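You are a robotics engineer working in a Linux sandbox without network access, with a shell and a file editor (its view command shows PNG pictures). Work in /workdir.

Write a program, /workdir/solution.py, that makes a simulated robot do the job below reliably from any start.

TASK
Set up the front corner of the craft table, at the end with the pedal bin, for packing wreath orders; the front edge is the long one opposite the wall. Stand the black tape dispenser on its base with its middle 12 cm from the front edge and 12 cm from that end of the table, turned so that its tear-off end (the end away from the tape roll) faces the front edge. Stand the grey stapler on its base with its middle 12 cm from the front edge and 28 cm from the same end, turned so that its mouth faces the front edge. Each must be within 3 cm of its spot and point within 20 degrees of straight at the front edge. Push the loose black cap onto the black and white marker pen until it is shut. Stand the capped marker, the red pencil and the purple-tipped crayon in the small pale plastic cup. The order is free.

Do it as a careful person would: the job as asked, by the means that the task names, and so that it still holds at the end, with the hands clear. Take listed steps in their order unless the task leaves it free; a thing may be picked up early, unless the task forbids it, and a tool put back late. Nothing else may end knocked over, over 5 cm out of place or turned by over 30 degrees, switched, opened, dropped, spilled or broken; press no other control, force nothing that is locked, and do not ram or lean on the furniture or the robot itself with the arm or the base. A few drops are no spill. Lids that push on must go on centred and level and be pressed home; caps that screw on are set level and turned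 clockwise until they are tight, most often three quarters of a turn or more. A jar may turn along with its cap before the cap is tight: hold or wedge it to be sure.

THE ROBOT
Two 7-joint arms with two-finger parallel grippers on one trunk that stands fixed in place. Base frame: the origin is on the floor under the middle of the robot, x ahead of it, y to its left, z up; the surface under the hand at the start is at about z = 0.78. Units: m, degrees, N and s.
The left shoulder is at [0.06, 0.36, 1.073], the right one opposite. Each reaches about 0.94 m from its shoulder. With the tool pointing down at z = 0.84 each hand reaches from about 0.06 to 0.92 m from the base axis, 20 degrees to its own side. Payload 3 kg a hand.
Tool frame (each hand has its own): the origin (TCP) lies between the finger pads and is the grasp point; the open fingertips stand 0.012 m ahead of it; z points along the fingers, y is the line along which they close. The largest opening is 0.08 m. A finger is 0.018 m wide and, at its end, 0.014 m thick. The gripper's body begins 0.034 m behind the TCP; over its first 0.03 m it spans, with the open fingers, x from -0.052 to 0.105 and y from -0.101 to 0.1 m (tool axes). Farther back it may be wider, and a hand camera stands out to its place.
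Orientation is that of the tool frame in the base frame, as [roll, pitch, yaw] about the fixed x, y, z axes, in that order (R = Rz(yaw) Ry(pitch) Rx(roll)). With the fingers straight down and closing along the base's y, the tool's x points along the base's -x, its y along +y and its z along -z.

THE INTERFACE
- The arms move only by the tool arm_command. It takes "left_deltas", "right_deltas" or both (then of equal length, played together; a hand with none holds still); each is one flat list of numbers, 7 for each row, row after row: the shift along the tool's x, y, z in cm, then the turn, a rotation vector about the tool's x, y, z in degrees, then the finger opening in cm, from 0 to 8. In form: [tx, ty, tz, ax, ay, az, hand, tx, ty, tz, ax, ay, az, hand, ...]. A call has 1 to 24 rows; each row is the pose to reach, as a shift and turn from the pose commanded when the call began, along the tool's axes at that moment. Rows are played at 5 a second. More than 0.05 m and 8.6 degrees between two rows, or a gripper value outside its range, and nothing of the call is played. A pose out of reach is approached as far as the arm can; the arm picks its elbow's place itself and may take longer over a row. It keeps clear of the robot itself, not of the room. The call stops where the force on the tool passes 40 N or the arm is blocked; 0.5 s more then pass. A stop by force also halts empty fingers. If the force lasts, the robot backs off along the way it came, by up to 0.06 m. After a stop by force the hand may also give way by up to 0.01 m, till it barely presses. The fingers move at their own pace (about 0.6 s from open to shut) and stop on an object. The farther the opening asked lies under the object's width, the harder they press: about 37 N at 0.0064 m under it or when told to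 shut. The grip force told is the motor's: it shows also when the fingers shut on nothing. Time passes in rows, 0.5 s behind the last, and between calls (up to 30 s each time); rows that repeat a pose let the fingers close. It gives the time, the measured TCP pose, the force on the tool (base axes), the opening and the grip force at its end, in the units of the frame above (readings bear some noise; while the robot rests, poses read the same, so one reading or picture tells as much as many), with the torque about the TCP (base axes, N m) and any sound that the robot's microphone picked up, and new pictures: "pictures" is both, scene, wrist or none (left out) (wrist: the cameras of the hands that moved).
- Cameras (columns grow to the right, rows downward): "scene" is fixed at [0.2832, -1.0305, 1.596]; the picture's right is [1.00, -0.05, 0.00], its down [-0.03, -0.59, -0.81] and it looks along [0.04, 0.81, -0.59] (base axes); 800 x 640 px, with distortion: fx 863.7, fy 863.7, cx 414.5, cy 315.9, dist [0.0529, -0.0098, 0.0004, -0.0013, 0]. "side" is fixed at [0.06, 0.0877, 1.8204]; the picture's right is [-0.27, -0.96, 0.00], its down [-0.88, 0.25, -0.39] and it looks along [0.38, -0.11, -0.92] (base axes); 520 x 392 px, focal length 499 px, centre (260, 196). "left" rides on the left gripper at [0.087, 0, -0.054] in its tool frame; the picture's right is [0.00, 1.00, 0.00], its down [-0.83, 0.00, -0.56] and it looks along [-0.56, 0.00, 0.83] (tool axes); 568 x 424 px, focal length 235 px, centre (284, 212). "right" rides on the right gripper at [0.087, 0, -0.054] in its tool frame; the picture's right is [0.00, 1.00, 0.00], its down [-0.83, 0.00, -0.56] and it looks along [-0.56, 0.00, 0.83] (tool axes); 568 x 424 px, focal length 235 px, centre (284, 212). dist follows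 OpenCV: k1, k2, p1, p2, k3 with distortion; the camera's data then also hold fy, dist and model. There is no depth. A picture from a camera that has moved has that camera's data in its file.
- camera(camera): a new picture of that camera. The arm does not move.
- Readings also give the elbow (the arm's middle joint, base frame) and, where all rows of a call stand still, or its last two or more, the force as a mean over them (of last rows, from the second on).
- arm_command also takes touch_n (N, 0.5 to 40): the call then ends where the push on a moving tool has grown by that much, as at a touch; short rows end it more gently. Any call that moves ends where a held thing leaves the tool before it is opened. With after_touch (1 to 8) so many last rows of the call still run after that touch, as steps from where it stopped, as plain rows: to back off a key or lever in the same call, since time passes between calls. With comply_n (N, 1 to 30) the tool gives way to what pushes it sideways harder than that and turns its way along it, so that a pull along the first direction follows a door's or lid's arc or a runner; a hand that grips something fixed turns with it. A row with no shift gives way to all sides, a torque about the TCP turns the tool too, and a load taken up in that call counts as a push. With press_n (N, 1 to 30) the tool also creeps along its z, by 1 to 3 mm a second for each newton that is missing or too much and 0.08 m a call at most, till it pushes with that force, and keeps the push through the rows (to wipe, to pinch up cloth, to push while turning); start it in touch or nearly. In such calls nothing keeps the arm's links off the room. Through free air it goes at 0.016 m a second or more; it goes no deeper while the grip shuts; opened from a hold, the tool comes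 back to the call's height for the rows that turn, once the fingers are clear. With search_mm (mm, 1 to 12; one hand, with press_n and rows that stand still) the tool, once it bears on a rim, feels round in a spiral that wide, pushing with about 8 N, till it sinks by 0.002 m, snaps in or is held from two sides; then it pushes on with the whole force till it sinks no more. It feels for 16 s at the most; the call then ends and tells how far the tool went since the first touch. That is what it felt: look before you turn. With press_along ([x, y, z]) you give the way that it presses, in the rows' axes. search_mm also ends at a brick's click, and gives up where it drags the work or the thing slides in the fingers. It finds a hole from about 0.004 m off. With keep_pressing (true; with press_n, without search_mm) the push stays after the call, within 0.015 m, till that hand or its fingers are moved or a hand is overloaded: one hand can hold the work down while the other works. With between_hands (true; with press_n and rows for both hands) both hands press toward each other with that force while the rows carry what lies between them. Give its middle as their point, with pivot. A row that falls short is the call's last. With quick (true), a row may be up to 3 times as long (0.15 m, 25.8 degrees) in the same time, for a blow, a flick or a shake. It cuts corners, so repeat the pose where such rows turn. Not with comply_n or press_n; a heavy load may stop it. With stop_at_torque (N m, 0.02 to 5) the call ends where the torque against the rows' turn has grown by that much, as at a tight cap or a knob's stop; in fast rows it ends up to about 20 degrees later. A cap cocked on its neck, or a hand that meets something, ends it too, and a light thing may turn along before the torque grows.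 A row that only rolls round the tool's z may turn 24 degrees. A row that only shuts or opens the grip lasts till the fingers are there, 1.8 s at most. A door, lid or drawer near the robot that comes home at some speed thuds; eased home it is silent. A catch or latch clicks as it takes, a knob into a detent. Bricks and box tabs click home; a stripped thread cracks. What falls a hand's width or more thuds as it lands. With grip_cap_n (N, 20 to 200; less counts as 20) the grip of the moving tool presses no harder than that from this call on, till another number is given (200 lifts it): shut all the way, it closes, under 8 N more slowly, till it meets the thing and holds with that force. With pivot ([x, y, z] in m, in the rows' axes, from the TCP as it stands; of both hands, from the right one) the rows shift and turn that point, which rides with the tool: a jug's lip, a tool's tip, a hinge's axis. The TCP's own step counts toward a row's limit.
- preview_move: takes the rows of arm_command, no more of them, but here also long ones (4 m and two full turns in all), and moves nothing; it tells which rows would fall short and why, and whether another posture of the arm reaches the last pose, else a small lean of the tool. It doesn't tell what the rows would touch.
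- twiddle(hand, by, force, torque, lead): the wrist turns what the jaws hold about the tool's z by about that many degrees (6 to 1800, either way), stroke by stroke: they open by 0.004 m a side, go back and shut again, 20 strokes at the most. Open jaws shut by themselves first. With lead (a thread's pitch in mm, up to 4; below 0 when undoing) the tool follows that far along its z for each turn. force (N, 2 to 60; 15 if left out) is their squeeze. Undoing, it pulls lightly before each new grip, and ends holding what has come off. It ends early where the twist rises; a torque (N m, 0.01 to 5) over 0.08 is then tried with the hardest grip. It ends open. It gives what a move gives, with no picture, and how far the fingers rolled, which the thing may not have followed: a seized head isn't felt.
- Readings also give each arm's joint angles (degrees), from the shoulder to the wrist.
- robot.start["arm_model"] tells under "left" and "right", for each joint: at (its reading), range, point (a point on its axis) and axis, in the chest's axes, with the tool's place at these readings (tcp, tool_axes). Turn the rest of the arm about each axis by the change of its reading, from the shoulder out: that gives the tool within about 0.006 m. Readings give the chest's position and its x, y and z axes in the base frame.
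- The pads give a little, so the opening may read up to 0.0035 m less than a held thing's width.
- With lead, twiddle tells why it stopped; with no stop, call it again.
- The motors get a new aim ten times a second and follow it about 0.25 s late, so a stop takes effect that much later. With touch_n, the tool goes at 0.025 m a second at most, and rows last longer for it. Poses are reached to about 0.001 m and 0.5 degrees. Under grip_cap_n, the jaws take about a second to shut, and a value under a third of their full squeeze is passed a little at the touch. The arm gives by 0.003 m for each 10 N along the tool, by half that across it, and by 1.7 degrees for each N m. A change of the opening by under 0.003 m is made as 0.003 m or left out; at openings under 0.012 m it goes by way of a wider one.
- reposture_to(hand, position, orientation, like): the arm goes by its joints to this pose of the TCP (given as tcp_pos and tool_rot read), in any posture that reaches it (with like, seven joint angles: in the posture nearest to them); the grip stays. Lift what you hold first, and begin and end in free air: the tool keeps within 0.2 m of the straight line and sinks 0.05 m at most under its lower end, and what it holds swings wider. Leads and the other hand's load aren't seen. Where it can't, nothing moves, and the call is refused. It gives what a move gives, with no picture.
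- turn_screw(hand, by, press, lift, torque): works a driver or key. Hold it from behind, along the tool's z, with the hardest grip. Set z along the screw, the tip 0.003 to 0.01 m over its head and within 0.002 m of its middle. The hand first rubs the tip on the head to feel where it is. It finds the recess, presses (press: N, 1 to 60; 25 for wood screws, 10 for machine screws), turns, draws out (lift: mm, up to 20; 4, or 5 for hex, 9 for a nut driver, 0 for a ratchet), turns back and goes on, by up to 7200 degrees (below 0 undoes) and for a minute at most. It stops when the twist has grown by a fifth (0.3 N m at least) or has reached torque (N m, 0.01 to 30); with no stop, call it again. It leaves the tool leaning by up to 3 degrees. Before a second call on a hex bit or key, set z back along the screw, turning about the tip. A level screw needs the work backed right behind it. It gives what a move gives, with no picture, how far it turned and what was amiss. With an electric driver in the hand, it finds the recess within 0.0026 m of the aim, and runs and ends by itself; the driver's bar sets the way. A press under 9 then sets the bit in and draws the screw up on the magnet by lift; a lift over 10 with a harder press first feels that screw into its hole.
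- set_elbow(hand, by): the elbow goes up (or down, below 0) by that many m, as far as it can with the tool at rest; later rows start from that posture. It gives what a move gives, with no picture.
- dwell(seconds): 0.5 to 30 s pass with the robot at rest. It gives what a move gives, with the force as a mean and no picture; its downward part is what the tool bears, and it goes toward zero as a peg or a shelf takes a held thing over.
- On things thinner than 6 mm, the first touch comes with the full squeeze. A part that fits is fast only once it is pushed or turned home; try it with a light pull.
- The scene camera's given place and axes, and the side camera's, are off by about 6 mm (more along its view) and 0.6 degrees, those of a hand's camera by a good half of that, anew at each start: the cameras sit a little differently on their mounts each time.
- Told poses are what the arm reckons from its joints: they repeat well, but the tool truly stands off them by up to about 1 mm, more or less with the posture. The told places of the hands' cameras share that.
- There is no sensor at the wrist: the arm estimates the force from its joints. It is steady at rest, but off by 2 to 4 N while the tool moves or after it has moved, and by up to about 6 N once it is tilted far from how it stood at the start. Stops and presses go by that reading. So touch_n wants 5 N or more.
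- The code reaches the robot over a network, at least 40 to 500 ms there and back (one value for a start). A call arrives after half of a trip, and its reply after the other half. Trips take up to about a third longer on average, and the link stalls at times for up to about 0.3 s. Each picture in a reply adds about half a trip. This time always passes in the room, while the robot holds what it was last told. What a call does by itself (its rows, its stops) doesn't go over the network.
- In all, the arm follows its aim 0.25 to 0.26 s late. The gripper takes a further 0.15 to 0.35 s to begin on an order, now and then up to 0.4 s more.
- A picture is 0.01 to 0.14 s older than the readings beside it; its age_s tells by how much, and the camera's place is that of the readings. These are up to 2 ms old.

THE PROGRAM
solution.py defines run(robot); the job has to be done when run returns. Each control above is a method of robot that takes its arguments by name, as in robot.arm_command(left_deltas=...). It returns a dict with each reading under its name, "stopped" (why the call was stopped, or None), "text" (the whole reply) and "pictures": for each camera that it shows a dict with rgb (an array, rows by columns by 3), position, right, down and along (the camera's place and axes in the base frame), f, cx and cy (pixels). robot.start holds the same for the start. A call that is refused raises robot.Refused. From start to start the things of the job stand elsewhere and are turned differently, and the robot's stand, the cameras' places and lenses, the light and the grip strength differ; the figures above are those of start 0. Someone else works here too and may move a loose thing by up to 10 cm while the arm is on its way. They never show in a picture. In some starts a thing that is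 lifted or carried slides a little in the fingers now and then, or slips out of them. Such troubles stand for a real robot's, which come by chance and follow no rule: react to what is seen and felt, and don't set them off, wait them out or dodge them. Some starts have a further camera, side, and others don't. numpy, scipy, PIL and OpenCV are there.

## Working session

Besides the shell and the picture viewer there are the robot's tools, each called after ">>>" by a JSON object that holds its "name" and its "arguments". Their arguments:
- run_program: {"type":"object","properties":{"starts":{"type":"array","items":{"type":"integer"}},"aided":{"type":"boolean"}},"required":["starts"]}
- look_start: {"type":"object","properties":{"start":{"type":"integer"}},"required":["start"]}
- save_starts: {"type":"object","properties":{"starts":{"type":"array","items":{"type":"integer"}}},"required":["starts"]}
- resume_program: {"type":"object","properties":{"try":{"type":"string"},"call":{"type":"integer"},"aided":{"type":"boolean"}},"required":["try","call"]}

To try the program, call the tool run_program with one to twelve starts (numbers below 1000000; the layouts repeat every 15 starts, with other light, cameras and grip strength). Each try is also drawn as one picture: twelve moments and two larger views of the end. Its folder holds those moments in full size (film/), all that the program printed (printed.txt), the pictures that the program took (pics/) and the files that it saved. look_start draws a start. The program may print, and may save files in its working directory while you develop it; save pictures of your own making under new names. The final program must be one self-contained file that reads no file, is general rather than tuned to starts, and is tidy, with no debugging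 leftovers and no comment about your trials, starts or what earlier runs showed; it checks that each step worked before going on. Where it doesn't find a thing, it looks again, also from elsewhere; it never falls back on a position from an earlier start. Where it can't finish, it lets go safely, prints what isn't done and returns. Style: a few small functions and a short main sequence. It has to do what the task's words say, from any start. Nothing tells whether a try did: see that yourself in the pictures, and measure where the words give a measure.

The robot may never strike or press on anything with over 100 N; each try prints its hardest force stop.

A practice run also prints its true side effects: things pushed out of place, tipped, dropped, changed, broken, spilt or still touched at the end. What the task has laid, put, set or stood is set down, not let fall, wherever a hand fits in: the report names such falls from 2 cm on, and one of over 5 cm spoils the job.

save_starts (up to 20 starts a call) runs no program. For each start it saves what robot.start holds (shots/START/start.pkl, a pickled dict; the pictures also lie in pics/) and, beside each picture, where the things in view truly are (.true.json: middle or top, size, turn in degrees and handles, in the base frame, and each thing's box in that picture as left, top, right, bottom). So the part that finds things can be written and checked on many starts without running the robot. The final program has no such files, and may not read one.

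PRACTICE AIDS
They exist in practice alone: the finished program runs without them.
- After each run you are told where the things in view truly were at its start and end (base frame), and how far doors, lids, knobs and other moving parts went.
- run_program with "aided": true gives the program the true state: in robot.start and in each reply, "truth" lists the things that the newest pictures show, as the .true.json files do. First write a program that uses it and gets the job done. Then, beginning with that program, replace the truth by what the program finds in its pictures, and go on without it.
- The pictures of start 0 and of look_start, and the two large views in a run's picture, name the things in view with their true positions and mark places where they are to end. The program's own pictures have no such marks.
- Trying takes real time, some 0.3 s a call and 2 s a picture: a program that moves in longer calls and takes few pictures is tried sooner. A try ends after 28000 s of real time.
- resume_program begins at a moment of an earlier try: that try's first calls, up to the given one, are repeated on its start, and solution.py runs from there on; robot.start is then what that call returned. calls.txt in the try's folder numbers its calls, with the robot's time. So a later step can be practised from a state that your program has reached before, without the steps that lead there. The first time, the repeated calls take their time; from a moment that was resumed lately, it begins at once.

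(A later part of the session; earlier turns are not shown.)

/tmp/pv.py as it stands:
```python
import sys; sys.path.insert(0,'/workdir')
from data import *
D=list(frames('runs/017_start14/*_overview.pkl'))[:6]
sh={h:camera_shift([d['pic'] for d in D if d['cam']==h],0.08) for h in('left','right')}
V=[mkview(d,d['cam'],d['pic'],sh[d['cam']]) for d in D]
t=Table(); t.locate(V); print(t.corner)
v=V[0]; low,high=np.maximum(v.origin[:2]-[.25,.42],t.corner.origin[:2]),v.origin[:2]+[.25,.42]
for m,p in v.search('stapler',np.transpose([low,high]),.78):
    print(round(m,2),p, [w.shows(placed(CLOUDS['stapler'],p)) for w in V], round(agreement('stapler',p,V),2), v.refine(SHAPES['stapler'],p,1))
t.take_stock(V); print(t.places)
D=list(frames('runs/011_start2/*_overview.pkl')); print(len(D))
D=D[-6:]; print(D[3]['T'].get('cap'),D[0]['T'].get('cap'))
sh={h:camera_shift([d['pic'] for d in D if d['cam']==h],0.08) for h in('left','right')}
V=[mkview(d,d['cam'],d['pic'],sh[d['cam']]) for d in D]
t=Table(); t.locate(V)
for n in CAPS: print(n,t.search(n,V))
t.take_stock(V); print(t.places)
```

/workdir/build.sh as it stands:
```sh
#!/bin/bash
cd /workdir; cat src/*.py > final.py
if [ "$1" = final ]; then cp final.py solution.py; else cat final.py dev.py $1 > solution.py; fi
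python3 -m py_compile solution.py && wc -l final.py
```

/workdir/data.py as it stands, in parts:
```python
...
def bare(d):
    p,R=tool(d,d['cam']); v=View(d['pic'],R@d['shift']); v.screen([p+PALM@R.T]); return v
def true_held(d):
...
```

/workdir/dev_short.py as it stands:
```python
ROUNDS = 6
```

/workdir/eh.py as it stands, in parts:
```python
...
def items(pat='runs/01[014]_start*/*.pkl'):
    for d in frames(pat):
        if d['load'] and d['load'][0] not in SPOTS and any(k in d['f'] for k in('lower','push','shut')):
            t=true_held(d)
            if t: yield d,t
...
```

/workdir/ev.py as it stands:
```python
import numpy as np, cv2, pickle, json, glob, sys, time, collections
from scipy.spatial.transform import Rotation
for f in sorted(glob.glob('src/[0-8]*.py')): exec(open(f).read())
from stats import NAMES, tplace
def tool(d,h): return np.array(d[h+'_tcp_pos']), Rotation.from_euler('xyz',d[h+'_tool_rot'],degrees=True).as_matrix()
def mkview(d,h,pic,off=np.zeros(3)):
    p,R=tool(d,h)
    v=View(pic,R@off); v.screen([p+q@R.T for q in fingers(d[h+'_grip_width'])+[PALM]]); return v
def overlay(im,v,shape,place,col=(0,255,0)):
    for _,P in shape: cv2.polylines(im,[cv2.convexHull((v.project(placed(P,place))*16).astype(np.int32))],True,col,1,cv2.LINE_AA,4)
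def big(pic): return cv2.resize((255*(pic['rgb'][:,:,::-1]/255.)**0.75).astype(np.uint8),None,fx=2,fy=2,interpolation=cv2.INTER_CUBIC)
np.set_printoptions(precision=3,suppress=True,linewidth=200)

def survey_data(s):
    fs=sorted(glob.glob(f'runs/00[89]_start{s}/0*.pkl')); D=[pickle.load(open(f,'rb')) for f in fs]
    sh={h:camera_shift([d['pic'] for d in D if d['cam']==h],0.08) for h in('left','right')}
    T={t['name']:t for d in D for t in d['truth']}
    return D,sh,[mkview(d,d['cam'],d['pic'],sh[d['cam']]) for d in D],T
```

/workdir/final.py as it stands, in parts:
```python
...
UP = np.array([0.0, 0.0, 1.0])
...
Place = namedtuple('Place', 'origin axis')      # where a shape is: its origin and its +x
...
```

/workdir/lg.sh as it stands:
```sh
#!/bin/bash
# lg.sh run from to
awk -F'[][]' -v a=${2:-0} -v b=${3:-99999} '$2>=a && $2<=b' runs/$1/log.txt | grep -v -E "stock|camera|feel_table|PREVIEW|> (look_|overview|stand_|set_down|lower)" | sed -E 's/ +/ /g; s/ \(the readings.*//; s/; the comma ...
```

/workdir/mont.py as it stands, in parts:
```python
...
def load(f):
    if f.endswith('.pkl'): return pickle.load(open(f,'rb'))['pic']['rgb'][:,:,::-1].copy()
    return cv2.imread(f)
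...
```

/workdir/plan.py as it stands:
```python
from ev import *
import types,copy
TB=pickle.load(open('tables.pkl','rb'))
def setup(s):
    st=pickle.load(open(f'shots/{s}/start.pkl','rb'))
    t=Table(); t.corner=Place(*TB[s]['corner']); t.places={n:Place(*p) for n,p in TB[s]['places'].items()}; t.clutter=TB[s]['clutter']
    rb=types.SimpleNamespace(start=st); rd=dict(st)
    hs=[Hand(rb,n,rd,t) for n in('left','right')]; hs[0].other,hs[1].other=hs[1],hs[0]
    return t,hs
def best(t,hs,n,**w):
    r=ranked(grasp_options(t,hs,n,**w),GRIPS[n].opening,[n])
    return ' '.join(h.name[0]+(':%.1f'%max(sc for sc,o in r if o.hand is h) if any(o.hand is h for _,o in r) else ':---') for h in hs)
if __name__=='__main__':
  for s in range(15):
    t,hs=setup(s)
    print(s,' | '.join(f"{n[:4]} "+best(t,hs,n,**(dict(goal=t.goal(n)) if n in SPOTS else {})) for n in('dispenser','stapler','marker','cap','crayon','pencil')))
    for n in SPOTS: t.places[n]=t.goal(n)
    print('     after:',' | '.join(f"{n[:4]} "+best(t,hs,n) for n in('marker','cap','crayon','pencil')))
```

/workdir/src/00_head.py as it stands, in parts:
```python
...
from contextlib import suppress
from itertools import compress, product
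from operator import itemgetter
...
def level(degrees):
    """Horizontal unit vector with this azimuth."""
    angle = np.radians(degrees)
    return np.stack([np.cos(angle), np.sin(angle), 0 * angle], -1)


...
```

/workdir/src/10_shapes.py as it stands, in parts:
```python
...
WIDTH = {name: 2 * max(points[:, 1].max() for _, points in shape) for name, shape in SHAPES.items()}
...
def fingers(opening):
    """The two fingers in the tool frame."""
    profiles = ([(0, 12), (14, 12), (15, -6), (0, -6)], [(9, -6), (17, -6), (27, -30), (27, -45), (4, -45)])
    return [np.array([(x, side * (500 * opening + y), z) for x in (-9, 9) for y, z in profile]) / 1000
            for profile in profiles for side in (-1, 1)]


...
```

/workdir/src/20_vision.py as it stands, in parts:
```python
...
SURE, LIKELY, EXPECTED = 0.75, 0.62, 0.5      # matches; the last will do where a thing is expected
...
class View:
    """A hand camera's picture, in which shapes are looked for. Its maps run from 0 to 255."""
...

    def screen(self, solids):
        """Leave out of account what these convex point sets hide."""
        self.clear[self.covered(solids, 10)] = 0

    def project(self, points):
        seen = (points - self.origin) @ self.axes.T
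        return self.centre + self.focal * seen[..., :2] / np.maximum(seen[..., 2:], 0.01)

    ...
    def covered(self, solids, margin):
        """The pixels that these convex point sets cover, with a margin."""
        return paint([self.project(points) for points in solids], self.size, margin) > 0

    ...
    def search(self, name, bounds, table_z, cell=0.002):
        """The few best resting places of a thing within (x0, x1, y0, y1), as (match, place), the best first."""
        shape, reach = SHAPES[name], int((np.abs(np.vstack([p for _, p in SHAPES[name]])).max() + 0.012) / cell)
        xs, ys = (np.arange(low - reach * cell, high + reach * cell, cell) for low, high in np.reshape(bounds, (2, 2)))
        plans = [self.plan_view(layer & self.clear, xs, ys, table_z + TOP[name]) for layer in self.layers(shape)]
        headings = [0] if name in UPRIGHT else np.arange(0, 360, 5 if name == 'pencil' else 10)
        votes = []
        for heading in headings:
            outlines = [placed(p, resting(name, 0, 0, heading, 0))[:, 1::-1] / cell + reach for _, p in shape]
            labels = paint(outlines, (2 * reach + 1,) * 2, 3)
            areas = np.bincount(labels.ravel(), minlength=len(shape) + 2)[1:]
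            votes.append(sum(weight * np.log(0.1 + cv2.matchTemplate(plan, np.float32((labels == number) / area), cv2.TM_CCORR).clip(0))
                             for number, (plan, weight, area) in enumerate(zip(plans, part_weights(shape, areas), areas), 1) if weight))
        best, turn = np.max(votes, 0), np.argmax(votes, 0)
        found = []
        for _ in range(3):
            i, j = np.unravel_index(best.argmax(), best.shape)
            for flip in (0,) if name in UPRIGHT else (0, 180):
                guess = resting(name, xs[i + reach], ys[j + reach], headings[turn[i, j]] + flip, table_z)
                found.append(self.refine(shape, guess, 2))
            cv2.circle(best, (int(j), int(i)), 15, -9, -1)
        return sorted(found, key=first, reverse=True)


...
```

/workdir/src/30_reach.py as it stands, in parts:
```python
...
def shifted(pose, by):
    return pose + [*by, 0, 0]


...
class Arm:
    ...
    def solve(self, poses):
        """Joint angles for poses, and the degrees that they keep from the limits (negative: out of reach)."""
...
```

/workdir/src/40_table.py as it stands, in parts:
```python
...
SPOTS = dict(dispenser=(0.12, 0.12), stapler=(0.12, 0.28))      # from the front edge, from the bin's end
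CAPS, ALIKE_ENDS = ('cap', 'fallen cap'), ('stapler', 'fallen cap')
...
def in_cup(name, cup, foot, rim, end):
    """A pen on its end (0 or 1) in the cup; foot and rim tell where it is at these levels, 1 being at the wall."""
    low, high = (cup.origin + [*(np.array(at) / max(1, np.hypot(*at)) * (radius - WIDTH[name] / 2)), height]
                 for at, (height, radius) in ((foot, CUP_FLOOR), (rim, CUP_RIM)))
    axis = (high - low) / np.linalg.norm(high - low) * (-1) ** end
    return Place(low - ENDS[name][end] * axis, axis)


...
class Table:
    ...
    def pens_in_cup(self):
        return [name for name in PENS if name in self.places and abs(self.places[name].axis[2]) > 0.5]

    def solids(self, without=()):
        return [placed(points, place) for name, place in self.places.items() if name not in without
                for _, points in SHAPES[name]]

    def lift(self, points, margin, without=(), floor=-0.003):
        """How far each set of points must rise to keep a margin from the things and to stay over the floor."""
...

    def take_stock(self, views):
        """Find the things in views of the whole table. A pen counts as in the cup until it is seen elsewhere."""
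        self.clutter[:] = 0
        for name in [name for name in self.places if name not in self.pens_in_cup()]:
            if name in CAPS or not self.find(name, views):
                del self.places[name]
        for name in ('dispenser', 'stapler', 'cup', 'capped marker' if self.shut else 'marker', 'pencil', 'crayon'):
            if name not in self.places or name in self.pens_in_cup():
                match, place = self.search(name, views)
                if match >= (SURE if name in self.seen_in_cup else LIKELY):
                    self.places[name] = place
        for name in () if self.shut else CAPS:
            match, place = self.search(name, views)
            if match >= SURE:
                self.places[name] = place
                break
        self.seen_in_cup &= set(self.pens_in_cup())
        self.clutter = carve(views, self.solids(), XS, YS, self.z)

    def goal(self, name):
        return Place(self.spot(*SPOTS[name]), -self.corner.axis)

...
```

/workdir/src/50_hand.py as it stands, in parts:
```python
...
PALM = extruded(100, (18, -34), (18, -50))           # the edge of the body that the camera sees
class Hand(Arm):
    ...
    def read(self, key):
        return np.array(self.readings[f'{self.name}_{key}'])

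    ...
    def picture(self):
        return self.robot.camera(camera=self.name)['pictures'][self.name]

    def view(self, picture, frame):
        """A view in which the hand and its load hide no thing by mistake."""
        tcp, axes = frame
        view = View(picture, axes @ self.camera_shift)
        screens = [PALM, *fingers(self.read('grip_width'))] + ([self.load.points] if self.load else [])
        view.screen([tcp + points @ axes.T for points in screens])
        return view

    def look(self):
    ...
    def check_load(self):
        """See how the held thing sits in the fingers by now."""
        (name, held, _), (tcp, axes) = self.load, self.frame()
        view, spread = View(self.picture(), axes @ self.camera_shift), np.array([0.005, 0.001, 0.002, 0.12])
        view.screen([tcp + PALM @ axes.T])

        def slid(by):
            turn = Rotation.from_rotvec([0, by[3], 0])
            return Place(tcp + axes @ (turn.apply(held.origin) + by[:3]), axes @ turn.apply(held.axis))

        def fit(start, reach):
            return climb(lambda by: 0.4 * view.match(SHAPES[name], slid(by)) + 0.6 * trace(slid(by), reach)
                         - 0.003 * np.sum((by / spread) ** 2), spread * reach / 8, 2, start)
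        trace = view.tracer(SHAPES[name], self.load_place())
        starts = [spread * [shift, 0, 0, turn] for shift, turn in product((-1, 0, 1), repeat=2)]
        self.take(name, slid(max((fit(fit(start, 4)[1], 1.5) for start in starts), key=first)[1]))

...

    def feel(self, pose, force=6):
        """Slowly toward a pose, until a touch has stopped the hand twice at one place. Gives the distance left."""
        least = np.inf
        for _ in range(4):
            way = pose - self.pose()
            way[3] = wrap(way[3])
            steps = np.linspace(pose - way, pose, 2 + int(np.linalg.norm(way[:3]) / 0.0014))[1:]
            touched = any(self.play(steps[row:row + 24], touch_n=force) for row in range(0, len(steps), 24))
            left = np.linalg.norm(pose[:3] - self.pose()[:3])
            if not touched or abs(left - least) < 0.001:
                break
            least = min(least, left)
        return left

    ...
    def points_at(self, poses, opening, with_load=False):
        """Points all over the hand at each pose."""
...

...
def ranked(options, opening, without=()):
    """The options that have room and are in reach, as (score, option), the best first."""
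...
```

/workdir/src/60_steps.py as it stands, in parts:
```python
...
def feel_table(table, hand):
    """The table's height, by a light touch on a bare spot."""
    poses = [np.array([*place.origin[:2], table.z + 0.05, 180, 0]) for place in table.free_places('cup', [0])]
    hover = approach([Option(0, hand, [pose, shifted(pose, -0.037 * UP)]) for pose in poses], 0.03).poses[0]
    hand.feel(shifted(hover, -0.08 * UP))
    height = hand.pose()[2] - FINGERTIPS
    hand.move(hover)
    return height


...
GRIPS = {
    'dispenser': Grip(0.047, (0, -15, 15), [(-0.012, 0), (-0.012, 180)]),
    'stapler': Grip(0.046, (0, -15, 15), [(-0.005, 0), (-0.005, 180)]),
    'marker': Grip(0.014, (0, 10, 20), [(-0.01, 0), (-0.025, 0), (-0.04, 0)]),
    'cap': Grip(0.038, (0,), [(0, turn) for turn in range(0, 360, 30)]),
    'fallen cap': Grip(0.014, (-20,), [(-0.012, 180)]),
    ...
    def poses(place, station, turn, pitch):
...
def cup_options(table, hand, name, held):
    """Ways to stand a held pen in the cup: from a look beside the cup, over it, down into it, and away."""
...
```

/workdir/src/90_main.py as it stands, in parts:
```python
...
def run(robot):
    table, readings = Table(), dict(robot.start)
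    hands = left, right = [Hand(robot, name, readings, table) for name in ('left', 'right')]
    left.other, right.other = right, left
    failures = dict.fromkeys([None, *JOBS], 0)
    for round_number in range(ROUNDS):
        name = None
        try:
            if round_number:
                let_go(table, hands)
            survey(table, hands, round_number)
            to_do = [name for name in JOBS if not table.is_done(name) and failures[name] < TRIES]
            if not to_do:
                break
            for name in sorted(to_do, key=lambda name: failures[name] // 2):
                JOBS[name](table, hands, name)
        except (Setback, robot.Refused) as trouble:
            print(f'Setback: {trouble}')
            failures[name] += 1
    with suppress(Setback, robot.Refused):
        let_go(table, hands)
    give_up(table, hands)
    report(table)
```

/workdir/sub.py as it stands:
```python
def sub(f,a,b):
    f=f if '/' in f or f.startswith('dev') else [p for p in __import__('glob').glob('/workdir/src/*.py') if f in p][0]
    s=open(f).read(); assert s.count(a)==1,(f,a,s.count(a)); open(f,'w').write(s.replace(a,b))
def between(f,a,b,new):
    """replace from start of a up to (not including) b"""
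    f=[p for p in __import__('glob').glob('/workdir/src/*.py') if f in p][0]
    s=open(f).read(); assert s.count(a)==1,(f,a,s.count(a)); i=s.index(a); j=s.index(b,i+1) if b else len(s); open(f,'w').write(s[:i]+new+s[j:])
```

```bash
cd /workdir && cat > /tmp/ed.py <<'EOF'
import sys; sys.path.insert(0,'/workdir')
from sub import *
between('20_', "    def screen(self, solids):", "    def project(self", '''    def screened(self, solids):
        """The view without what these convex point sets hide."""
        view = copy(self)
        view.clear = self.clear * ~self.covered(solids, 10)
        return view

''')
sub('00_', "from itertools import", "from copy import copy\nfrom itertools import")
sub('50_', """        view = View(picture, axes @ self.camera_shift)
        screens = [PALM, *fingers(self.read('grip_width'))] + ([self.load.points] if self.load else [])
        view.screen([tcp + points @ axes.T for points in screens])
        return view
""", """        screens = [PALM, *fingers(self.read('grip_width'))] + ([self.load.points] if self.load else [])
        return View(picture, axes @ self.camera_shift).screened([tcp + points @ axes.T for points in screens])
""")
sub('50_', """        view, spread = View(self.picture(), axes @ self.camera_shift), np.array([0.005, 0.001, 0.002, 0.12])
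        view.screen([tcp + PALM @ axes.T])
""", """        view = View(self.picture(), axes @ self.camera_shift).screened([tcp + PALM @ axes.T])
        spread = np.array([0.005, 0.001, 0.002, 0.12])
""")
between('40_', "        for name in ('dispenser', 'stapler', 'cup', 'capped marker' if", "        self.seen_in_cup &=", '''        for name in ('dispenser', 'stapler', 'cup', 'capped marker' if self.shut else 'marker', 'pencil', 'crayon'):
            if name not in self.places or name in self.pens_in_cup():
                self.discover(name, views, SURE if name in self.seen_in_cup else LIKELY)
        if not self.shut:
            any(self.discover(name, views, SURE) for name in CAPS)
''')
sub('40_', "    def take_stock(self", '''    def discover(self, name, views, least):
        """Look for a thing all over the table, between the known ones. Tells whether it was seen."""
        match, place = self.search(name, [view.screened(self.solids([name])) for view in views])
        if match >= least:
            self.places[name] = place
        return match >= least

    def take_stock(self''')
sub('20_', "        for _ in range(3):\n            i, j = np.unravel_index(best.argmax()", "        for _ in range(6):\n            i, j = np.unravel_index(best.argmax()")
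sub('20_', "cv2.circle(best, (int(j), int(i)), 15, -9, -1)", "cv2.circle(best, (int(j), int(i)), 20, -9, -1)")
sub('/workdir/ev.py', "v=View(pic,R@off); v.screen([p+q@R.T for q in fingers(d[h+'_grip_width'])+[PALM]]); return v", "return View(pic,R@off).screened([p+q@R.T for q in fingers(d[h+'_grip_width'])+[PALM]])")
sub('/workdir/data.py', "v=View(d['pic'],R@d['shift']); v.screen([p+PALM@R.T]); return v", "return View(d['pic'],R@d['shift']).screened([p+PALM@R.T])")
EOF
python3 /tmp/ed.py; time OMP_NUM_THREADS=1 python3 /tmp/pv.py | cut -c1-130; grep stock runs/017_start14/log.txt | head -2 | cut -c1-260
```

```text
Place(origin=array([ 0.249, -0.279,  0.78 ]), axis=array([1., 0., 0.]))
0.69 Place(origin=array([0.265, 0.341, 0.78 ]), axis=array([0.012, 1.   , 0.   ])) [np.True_, np.False_, np.False_, np.False_, np.
0.66 Place(origin=array([0.265, 0.34 , 0.78 ]), axis=array([-0., -1.,  0.])) [np.True_, np.False_, np.False_, np.False_, np.False_
0.53 Place(origin=array([0.587, 0.275, 0.78 ]), axis=array([1.   , 0.012, 0.   ])) [np.True_, np.True_, np.True_, np.False_, np.Fa
0.52 Place(origin=array([0.586, 0.275, 0.78 ]), axis=array([-1.   , -0.012,  0.   ])) [np.True_, np.True_, np.True_, np.False_, np
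0.46 Place(origin=array([0.543, 0.323, 0.78 ]), axis=array([0.112, 0.994, 0.   ])) [np.True_, np.True_, np.True_, np.False_, np.Fa
0.46 Place(origin=array([0.546, 0.598, 0.78 ]), axis=array([ 0.05 , -0.999,  0.   ])) [np.True_, np.True_, np.False_, np.False_, n
0.46 Place(origin=array([0.538, 0.323, 0.78 ]), axis=array([-0.075, -0.997,  0.   ])) [np.True_, np.True_, np.True_, np.False_, np
0.46 Place(origin=array([0.546, 0.599, 0.78 ]), axis=array([0.062, 0.998, 0.   ])) [np.True_, np.False_, np.False_, np.False_, np.
0.45 Place(origin=array([0.541, 0.592, 0.78 ]), axis=array([-0.062, -0.998,  0.   ])) [np.True_, np.True_, np.False_, np.False_, n
0.4 Place(origin=array([0.538, 0.646, 0.78 ]), axis=array([-0.125,  0.992,  0.   ])) [np.True_, np.False_, np.False_, np.False_, n
0.38 Place(origin=array([0.597, 0.672, 0.78 ]), axis=array([ 0.969, -0.247,  0.   ])) [np.True_, np.False_, np.False_, np.False_, 
0.36 Place(origin=array([0.555, 0.676, 0.78 ]), axis=array([-0.995, -0.1  ,  0.   ])) [np.True_, np.False_, np.False_, np.False_, 
{'dispenser': Place(origin=array([0.449, 0.219, 0.78 ]), axis=array([0.499, 0.866, 0.   ])), 'stapler': Place(origin=array([0.265,
24
{'name': 'marker pen cap', 'centre': [0.493, 0.603, 0.789], 'size': [0.018, 0.018, 0.045], 'yaw': 100.0, 'tilt': 90, 'foot_top_z':
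cap (np.float64(0.7323264830615884), Place(origin=array([ 0.494, -0.281,  0.802]), axis=array([ 0.,  0., -1.])))
fallen cap (np.float64(0.860818213549289), Place(origin=array([0.494, 0.6  , 0.789]), axis=array([0.991, 0.137, 0.   ])))
{'dispenser': Place(origin=array([ 0.428, -0.262,  0.78 ]), axis=array([-1.   ,  0.012,  0.   ])), 'stapler': Place(origin=array([
[22]    stock 0.78 [ 0.249 -0.279  0.78 ] {'dispenser': [0.45, 0.221], 'cup': [0.563, 0.098], 'marker': [0.489, 0.04], 'pencil': [0.26, 0.138], 'crayon': [0.361, 0.531], 'cap': [0.491, -0.161]}
[40]    stock 0.7796 [ 0.249 -0.279  0.78 ] {'dispenser': [0.45, 0.221], 'cup': [0.563, 0.098], 'marker': [0.488, 0.04], 'pencil': [0.26, 0.137], 'crayon': [0.361, 0.531], 'cap': [0.492, -0.16]}
real	1m4.180s
user	1m3.125s
sys	0m1.040s
```

```bash
cd /workdir && cat > /tmp/ed.py <<'EOF'
import sys; sys.path.insert(0,'/workdir')
from sub import *
sub('90_', "            for name in sorted(to_do, key=lambda name: failures[name] // 2):", "            for name in sorted(to_do, key=lambda name: (name == 'pencil', failures[name] // 2)):")
sub('50_', "def feel(self, pose, force=6):", "def feel(self, pose, force=6, stride=0.0014):")
sub('50_', "np.linalg.norm(way[:3]) / 0.0014))", "np.linalg.norm(way[:3]) / stride))")
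sub('60_', "    hand.feel(shifted(hover, -0.08 * UP))", "    hand.feel(shifted(hover, -0.08 * UP), stride=0.0006)")
EOF
python3 /tmp/ed.py; cat > /tmp/nr.py <<'EOF'
import sys; sys.path.insert(0,'/workdir')
from plan import *
t,hs=setup(7)
d=pickle.load(open('runs/017_start7/049_set_down.pkl','rb'))
t.places={n:Place(*p) for n,p in d['places'].items()}; print(t.places)
name='crayon'; station,turn=GRIPS[name].holds[0]; held=Place(np.array([-abs(station),0,0.009]),level(turn))
for h in hs:
    O=cup_options(t,h,name,held); print(h.name,len(O))
    for o in O[::2]:
        P=np.array(o.poses); pts=h.points_at(P,0.016); 
        e=h.solve(P)[1]
        if e.min()>2: print(o.poses[2],round(o.cost,1),(t.lift(pts,0.002)*1e3).round(),[round(t.lift(pts,0.002,[n])[2]*1e3) for n in('pencil','capped marker')])
EOF
OMP_NUM_THREADS=1 python3 /tmp/nr.py | cut -c1-700 | head -40
```

```text
{'cup': Place(origin=array([0.711, 0.133, 0.779]), axis=array([0., 0., 1.])), 'capped marker': Place(origin=array([0.708, 0.119, 0.836]), axis=array([-0.126, -0.416,  0.901])), 'dispenser': Place(origin=array([ 0.418, -0.211,  0.779]), axis=array([-0.999, -0.042,  0.   ])), 'stapler': Place(origin=array([ 0.409, -0.055,  0.779]), axis=array([-1.   , -0.031,  0.   ])), 'pencil': Place(origin=array([0.687, 0.131, 0.868]), axis=array([-0.09 , -0.082,  0.993])), 'crayon': Place(origin=array([0.513, 0.071, 0.783]), axis=array([0., 1., 0.]))}
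left 134
[ 0.711  0.151  0.862 15.    75.   ] 0.3 [-152.   38.  106.  -60.] [55, 106]
[ 0.718  0.12   0.862 30.    90.   ] -0.3 [-142.   17.  102.  -31.] [94, 102]
[ 0.722  0.121  0.863 30.    82.   ] -0.3 [-148.   44.   99.   36.] [86, 99]
[ 0.724  0.121  0.862 30.    75.   ] 0.2 [-152.   35.   99.   34.] [71, 99]
[ 0.72   0.119  0.862 45.    90.   ] -0.5 [-142.   14.   99.   -7.] [87, 99]
[ 0.722  0.12   0.863 45.    82.   ] -0.4 [-148.   12.   95.   42.] [80, 95]
[ 0.727  0.125  0.862 45.    75.   ] 0.2 [-152.   -6.   94.   36.] [76, 94]
[ 0.721  0.117  0.862 60.    90.   ] -0.8 [-142.    9.   94.   12.] [94, -12]
[ 0.725  0.124  0.863 60.    82.   ] -0.4 [-148.   18.   90.   44.] [90, -11]
[ 0.726  0.131  0.862 60.    75.   ] 0.1 [-152.   -1.   88.   41.] [83, 88]
[ 0.727  0.127  0.863 75.    82.   ] -0.4 [-142.    8.   90.   44.] [90, 6]
[ 0.726  0.134  0.862 75.    75.   ] -0.2 [-152.   -0.   85.   43.] [85, -9]
[  0.728   0.142   0.862 270.     90.   ] -0.7 [-75. -31.  54.  54.] [54, 54]
[  0.728   0.135   0.863 270.     82.   ] -0.4 [-95. -58.  29.  27.] [29, 29]
[  0.728   0.129   0.862 270.     75.   ] 0.3 [-124.  -29.    9.    3.] [9, 5]
[  0.726   0.142   0.862 285.     90.   ] -0.4 [-47. -89.  -4.  44.] [-4, -12]
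[  0.728   0.135   0.863 285.     82.   ] 0.2 [-61. -61.   7.  20.] [7, -11]
[  0.729   0.133   0.862 285.     75.   ] 0.9 [-82. -29.   9.   1.] [9, -9]
[  0.724   0.141   0.862 300.     90.   ] -0.2 [-67. -79.   6.  23.] [6, -12]
[  0.701   0.145   0.863 300.     82.   ] 0.5 [-76.   6.  94. -48.] [-11, 94]
[  0.722   0.14    0.862 315.     90.   ] -0.0 [-71. -46.  39. -33.] [6, 39]
[  0.7     0.144   0.863 315.     82.   ] 0.7 [-94.   9.  85. -48.] [-11, 85]
[  0.72    0.138   0.862 330.     90.   ] 0.1 [-132.   14.   99.  -33.] [9, 99]
[  0.7     0.144   0.863 330.     82.   ] 0.9 [-148.    8.   94.  -48.] [6, 94]
[  0.712   0.145   0.862 330.     75.   ] 1.2 [-95.   7.  82. -60.] [9, 82]
right 134
[ 0.717  0.125  0.862  0.    90.   ] 0.1 [-142.   43.  128.  -32.] [53, 128]
[ 0.718  0.119  0.863  0.    82.   ] 0.6 [-148.   47.  100.  -48.] [54, 100]
[ 0.709  0.146  0.862  0.    75.   ] 0.8 [-152.   48.   84.  -60.] [2, 84]
[ 0.701  0.148  0.863 15.    82.   ] 0.2 [-148.   24.   89.  -48.] [3, 89]
[ 0.711  0.151  0.862 15.    75.   ] 0.3 [-152.   38.  106.  -60.] [55, 106]
[ 0.72   0.119  0.862 45.    90.   ] -0.5 [-142.   14.   99.   -7.] [87, 99]
[ 0.722  0.12   0.863 45.    82.   ] -0.4 [-148.   12.   95.   42.] [80, 95]
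[ 0.727  0.125  0.862 45.    75.   ] 0.2 [-152.   -6.   94.   36.] [76, 94]
[ 0.721  0.117  0.862 60.    90.   ] -0.8 [-142.    9.   94.   12.] [94, -12]
[ 0.725  0.124  0.863 60.    82.   ] -0.4 [-148.   18.   90.   44.] [90, -11]
[ 0.726  0.131  0.862 60.    75.   ] 0.1 [-152.   -1.   88.   41.] [83, 88]
[ 0.725  0.12   0.862 75.    90.   ] -0.8 [-111.   11.   96.   57.] [96, 38]
```

```bash
cd /workdir && cat > feas.py <<'EOF'
# share of marker leans / cup shifts for which the crayon and the pencil can go in
from plan import *
rng=np.random.default_rng(int(sys.argv[1]))
for s in range(int(sys.argv[1]),15,2):
    t,hs=setup(s); t.places.pop('marker'); t.places.pop('cap',None); t.places.pop('crayon'); t.places.pop('pencil')
    for n in SPOTS: t.places[n]=t.goal(n)
    cup=t.places['cup']; out={}
    for name in ('crayon','pencil'):
        out[name]=''
        for lean in range(0,360,45):
            d=level(lean)[:2]; t.places['capped marker']=in_cup('capped marker',cup,-d,d,0)
            if name=='pencil':
                a=lean+rng.choice([-1,1])*rng.uniform(70,180); t.places['crayon']=in_cup('crayon',cup,level(a+rng.uniform(-90,90))[:2],level(a)[:2],0)
            station,turn=GRIPS[name].holds[0]; held=Place(np.array([-abs(station),0,0.009]),level(turn))
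            out[name]+=''.join(h.name[0] if ranked(cup_options(t,h,name,held),WIDTH[name]+.008) else '-' for h in hs)+' '
    print(s,cup.origin[:2],out,flush=True)
EOF
export OMP_NUM_THREADS=1; (for k in 0 1; do timeout 570 python3 feas.py $k > /tmp/$k.txt 2>&1 & done; wait); cat /tmp/0.txt /tmp/1.txt | sort -n; grep -h "in cup capped" runs/01[67]*/log.txt | awk '{for(i=1;i<NF;i++) if($i=="az") print int($(i+1)/15)*15}' | sort -n | uniq -c | tr '\n' ';'
```

```text
0 [ 0.576 -0.001] {'crayon': 'lr lr l- l- lr lr lr lr ', 'pencil': 'lr lr lr lr lr lr lr lr '}
1 [0.641 0.132] {'crayon': 'lr lr l- l- -- lr lr lr ', 'pencil': 'lr lr lr lr lr lr lr lr '}
2 [0.638 0.008] {'crayon': 'lr lr l- l- l- lr lr lr ', 'pencil': 'lr lr lr lr lr lr lr lr '}
3 [0.67 0.07] {'crayon': 'lr lr lr -- lr lr lr lr ', 'pencil': 'lr lr lr lr lr lr lr lr '}
4 [0.551 0.216] {'crayon': 'lr lr lr lr lr lr lr lr ', 'pencil': 'lr lr lr lr lr lr lr lr '}
5 [ 0.455 -0.081] {'crayon': 'lr -r -- -- lr lr lr lr ', 'pencil': 'lr lr lr lr lr lr lr lr '}
6 [ 0.549 -0.202] {'crayon': 'lr -r lr lr lr lr lr lr ', 'pencil': 'lr lr lr lr lr lr lr lr '}
7 [0.71  0.133] {'crayon': 'lr lr l- l- lr l- lr lr ', 'pencil': 'lr lr lr lr lr lr lr lr '}
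8 [0.556 0.156] {'crayon': 'lr lr lr lr l- lr lr lr ', 'pencil': 'lr lr lr lr lr lr lr lr '}
9 [ 0.745 -0.04 ] {'crayon': 'lr lr lr -- l- lr lr lr ', 'pencil': 'lr lr lr lr lr lr lr lr '}
10 [ 0.613 -0.124] {'crayon': 'lr lr lr -- lr lr lr lr ', 'pencil': 'lr lr lr lr lr lr lr lr '}
11 [ 0.683 -0.112] {'crayon': 'lr lr -r -- l- lr lr lr ', 'pencil': 'lr lr lr lr lr lr lr lr '}
12 [0.741 0.013] {'crayon': 'lr lr lr l- lr lr lr lr ', 'pencil': 'lr lr lr lr lr lr lr lr '}
13 [0.598 0.12 ] {'crayon': 'lr lr lr lr l- lr lr lr ', 'pencil': 'lr lr lr lr lr lr lr lr '}
14 [0.563 0.098] {'crayon': 'lr lr l- l- l- lr lr lr ', 'pencil': 'lr lr lr lr lr lr lr lr '}
     11 -105;     31 -90;     13 -75;      2 -60;
```

```bash
cd /workdir && ./build.sh dev_short.py
```

```text
1274 final.py
```

>>> {"name": "resume_program", "arguments": {"try": "runs/011_start2", "call": 238, "aided": true}}

```text
start 2: the program ran to its end; ended at 1259 s after 427 calls; force stops 0; side effects: none; picture: runs/018_start2/film.png
truly, at the start (base frame, m): marker pen middle [0.541, -0.06, 0.789], turned 0.0 degrees; glue stick cup middle [0.635, 0.009, 0.81], turned -163.0 degrees; pencil middle [0.35, 0.03, 0.784], turned -90.0 degrees; crayon middle [0.386, 0.391, 0.784], turned -78.0 degrees; tape dispenser middle [0.499, 0.117, 0.816], turned -120.0 degrees; craft table right corner top [0.43, -0.16, 0.78], turned -90.0 degrees; stapler middle [0.347, 0.24, 0.796], turned -90.0 degrees; marker pen cap middle [0.54, -0.26, 0.802], turned -90.0 degrees; bead jar lid middle [0.815, -0.205, 0.859], turned -90.0 degrees; small bowl middle [0.71, -0.13, 0.801], turned -90.0 degrees; sponge middle [0.73, -0.29, 0.796]; stapler arm middle [0.347, 0.239, 0.821], turned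 to -0.0 degrees (shut 0.0, open 9.0); bead jar middle [0.815, -0.205, 0.821], turned -90.0 degrees; brush water jar middle [0.87, -0.31, 0.822], turned -90.0 degrees; paint dish middle [0.885, -0.11, 0.793], turned -90.0 degrees; plywood plaque middle [0.85, 0.03, 0.783], turned -86.0 degrees
truly, at the end (base frame, m): marker pen middle [0.632, 0.001, 0.84], turned -170.0 degrees; glue stick cup middle [0.63, 0.015, 0.81], turned -157.0 degrees; pencil middle [0.647, -0.011, 0.861], turned -81.0 degrees; crayon middle [0.616, 0.01, 0.83], turned -104.0 degrees; tape dispenser middle [0.428, -0.262, 0.816], turned 0.0 degrees; craft table right corner top [0.43, -0.16, 0.78], turned -90.0 degrees; stapler middle [0.423, -0.102, 0.796], turned 0.0 degrees
truly, parts that move: stapler arm turns from 0 (shut) to 9 (open) degrees: -0 at the start, -0 to -0 on the way, -0 at the end
Setback: the cap slipped out of the fingers
Setback: the stapler slipped out of the fingers
Setback: the pencil is not to be seen in the cup
Done: the capped marker is in its place.
Done: the dispenser is in its place.
Done: the stapler is in its place.
Done: the crayon is in its place.
Done: the pencil is in its place.
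cpu 152 calls 427 MB 454
```

```bash
cd /workdir && W=140 ./lg.sh 018_start2 40 200 | grep -v "truth \(disp\|stap\|cup\|penc\|cray\)" | head -70; grep "in cup" runs/018_start2/log.txt | tail -8 | cut -c1-130
```

```text
[41] feel right left mm 42.8 F [ 0.2 -0.1 1.5]
[42] > shut_marker
[47] find fallen cap True 0.87 err mm [1.4, -0.9, -0.2] az 10 tilt 90 true 100.0 90
[47] > fetch fallen cap
[49] approach left [ 0.483 0.6 0.875 190. -20. ] j [-28 8 4 148 47 6 -61]
[50] find fallen cap True 0.88 err mm [0.4, -1.1, -0.2] az 11 tilt 90 true 100.0 90
[53] feel left left mm 0.8 F [ 0.6 -0.3 -1. ]
[54] grip left 0 0.0174
[54] > put_aside left
[56] STOP stopped in row 17 (left hand): the held thing left the tool
[57] grip left 0.041999999999999996 0.0417
[57] SETBACK the cap slipped out of the fingers
[57] > let_go
[59] > survey
[62] truth cap [0.508, 0.13, 0.789] 49.0 90 pic 9
[79] > shut_marker
[82] find fallen cap True 0.85 err mm [0.1, 0.3, -0.2] az -41 tilt 90 true 49.0 90
[82] > fetch fallen cap
[86] approach right [ 0.517 0.122 0.875 319.337 -20. ] j [ 40 35 4 98 23 52 -112]
[87] find fallen cap True 0.84 err mm [1.6, -0.2, -0.2] az 138 tilt 90 true 49.0 90
[90] feel right left mm 0.9 F [-0.1 0. 0.9]
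[91] grip right 0 0.0174
[91] > put_aside right
[93] approach right [ 0.561 0.023 0.847 300. 60. ] j [ 81 54 -37 92 -28 68 -53]
[95] feel right left mm 9.5 F [ 0. 1.9 -1. ]
[96] grip right 0.041999999999999996 0.0426
[98] truth cap [0.558, 0.024, 0.802] 36.0 0 pic 17
[98] find cap True 0.69 err mm [1.0, 1.2, 0.3] az 0 tilt 0 true 36.0 0
[98] > fetch marker
[104] approach left [ 0.485 -0.023 0.874 90.179 0. ] j [ 33 21 9 123 -5 37 -45]
[105] find marker True 0.82 err mm [-0.4, -1.0, -0.2] az 90 tilt 90 true 0.0 90
[108] feel left left mm 0.3 F [ 0.2 1.2 -0.3]
[109] grip left 0 0.0168
[112] approach left [ 0.453 0.154 0.853 270. 45.1 ] j [ 23 10 -5 147 84 44 34]
[112] > fetch cap
[116] approach right [ 0.559 0.025 0.898 180. 0. ] j [ 37 26 1 109 -1 45 38]
[117] truth marker [0.453, 0.122, 0.878] -172.0 45 pic 19
[117] find cap True 0.88 err mm [0.7, 1.0, 0.3] az 0 tilt 0 true 36.0 0
[120] feel right left mm 0.8 F [-0.3 -0.2 0.4]
[121] grip right 0 0.0177
[123] approach right [ 0.453 -0.115 0.975 270. -45. ] j [-81 41 100 155 7 18 -81]
[124] > push_cap_on left right
[125] truth marker [0.452, -0.018, 0.878] -172.0 45 pic 20
[125] truth cap [0.453, -0.105, 0.965] 136.0 45 pic 20
[125] check cap before [-0. 15.9] 90.0 after [-0.4 16.5] 91.4 tilt 46 true [-0.3 15.6] 45
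[127] check marker before [39.8 5.1] 0.1 after [42.2 5.3] 1.3 tilt 46 true [40.9 4.7] 45
[131] feel right left mm 0.8 F [ 0.8 -0.7 5.1]
[132] HEARD snap
[132] STOP stopped in row 10 (right hand): it sank and bears again, or is held from two sides
[133] grip left 0.041999999999999996 0.0417
[135] truth marker [0.454, -0.009, 0.869] -172.0 45 pic 22
[135] truth cap [0.455, -0.047, 0.907] 136.0 45 pic 22
[135] check capped marker before [-2. 69.1] -88.5 after [-3.2 68.7] -88.8 tilt 45 true [-1.3 67.6] 45
[139] approach right [ 0.558 -0.067 0.992 270. -9.678] j [-31 16 62 122 -8 46 -55]
[140] truth marker [0.558, -0.055, 0.926] -169.0 12 pic 23
[140] truth cap [0.558, -0.065, 0.977] 126.0 12 pic 23
[140] find cup True 0.71 err mm [1.5, 2.1, -0.2] az 0 tilt 0 true -163.0 0
[141] check capped marker before [-3.2 68.7] -88.8 after [-3.9 69. ] -88.8 tilt 11 true [-1.5 66.9] 12
[145] feel right left mm 13.2 F [0.7 0.2 2.1]
[146] truth marker [0.636, 0.0, 0.844] -169.0 16 pic 25
[146] truth cap [0.636, -0.014, 0.895] 127.0 16 pic 25
[146] find cup True 0.57 err mm [0.3, 2.3, -0.2] az 0 tilt 0 true -163.0 0
[147] grip right 0.027999999999999997 0.0276
[153] truth marker [0.635, -0.006, 0.84] -178.0 29 pic 26
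[153] truth cap [0.635, -0.031, 0.887] 120.0 29 pic 26
[153] find cup True 0.69 err mm [1.0, 2.3, -0.2] az 0 tilt 0 true -163.0 0
[158] find cup True 0.66 err mm [-1.0, 2.1, -0.2] az 0 tilt 0 true -163.0 0
[158] in cup capped marker True [0.42, 0.58] err mm [-4.9, 2.7, -2.6] az -89 tilt 25 true -178.0 29
[161] find stapler True 0.66 err mm [-0.3, 1.4, -16.2] az 86 tilt 90 true -93.0 0
[161] > fetch stapler
[383]      in cup capped marker True [0.69, 0.69] err mm [1.8, -1.3, -3.0] az -85 tilt 25 true -170.0 29
[383]      in cup crayon True [0.71, 0.75] err mm [-1.3, -0.3, -1.2] az 24 tilt 1 true -104.0 90
[383]      in cup pencil True [0.35, 0.59] err mm [-0.2, -0.4, -2.4] az -78 tilt 28 true -81.0 89
[413]      in cup capped marker True [0.55, 0.45] err mm [-1.6, 3.5, -3.1] az -86 tilt 26 true -170.0 29
[413]      in cup crayon True [0.7, 0.7] err mm [0.7, 1.3, -1.2] az -15 tilt 1 true -104.0 90
[413]      in cup pencil False False err mm [0.3, 4.8, -2.4] az -78 tilt 28 true -81.0 89
[418]      in cup pencil False False err mm [-1.0, 3.0, -2.4] az -78 tilt 28 true -81.0 89
[425]      in cup pencil True [0.34, 0.2, 0.74, 0.6] err mm [-0.2, -0.0, -1.5] az -80 tilt 27 true -81.0 89
```

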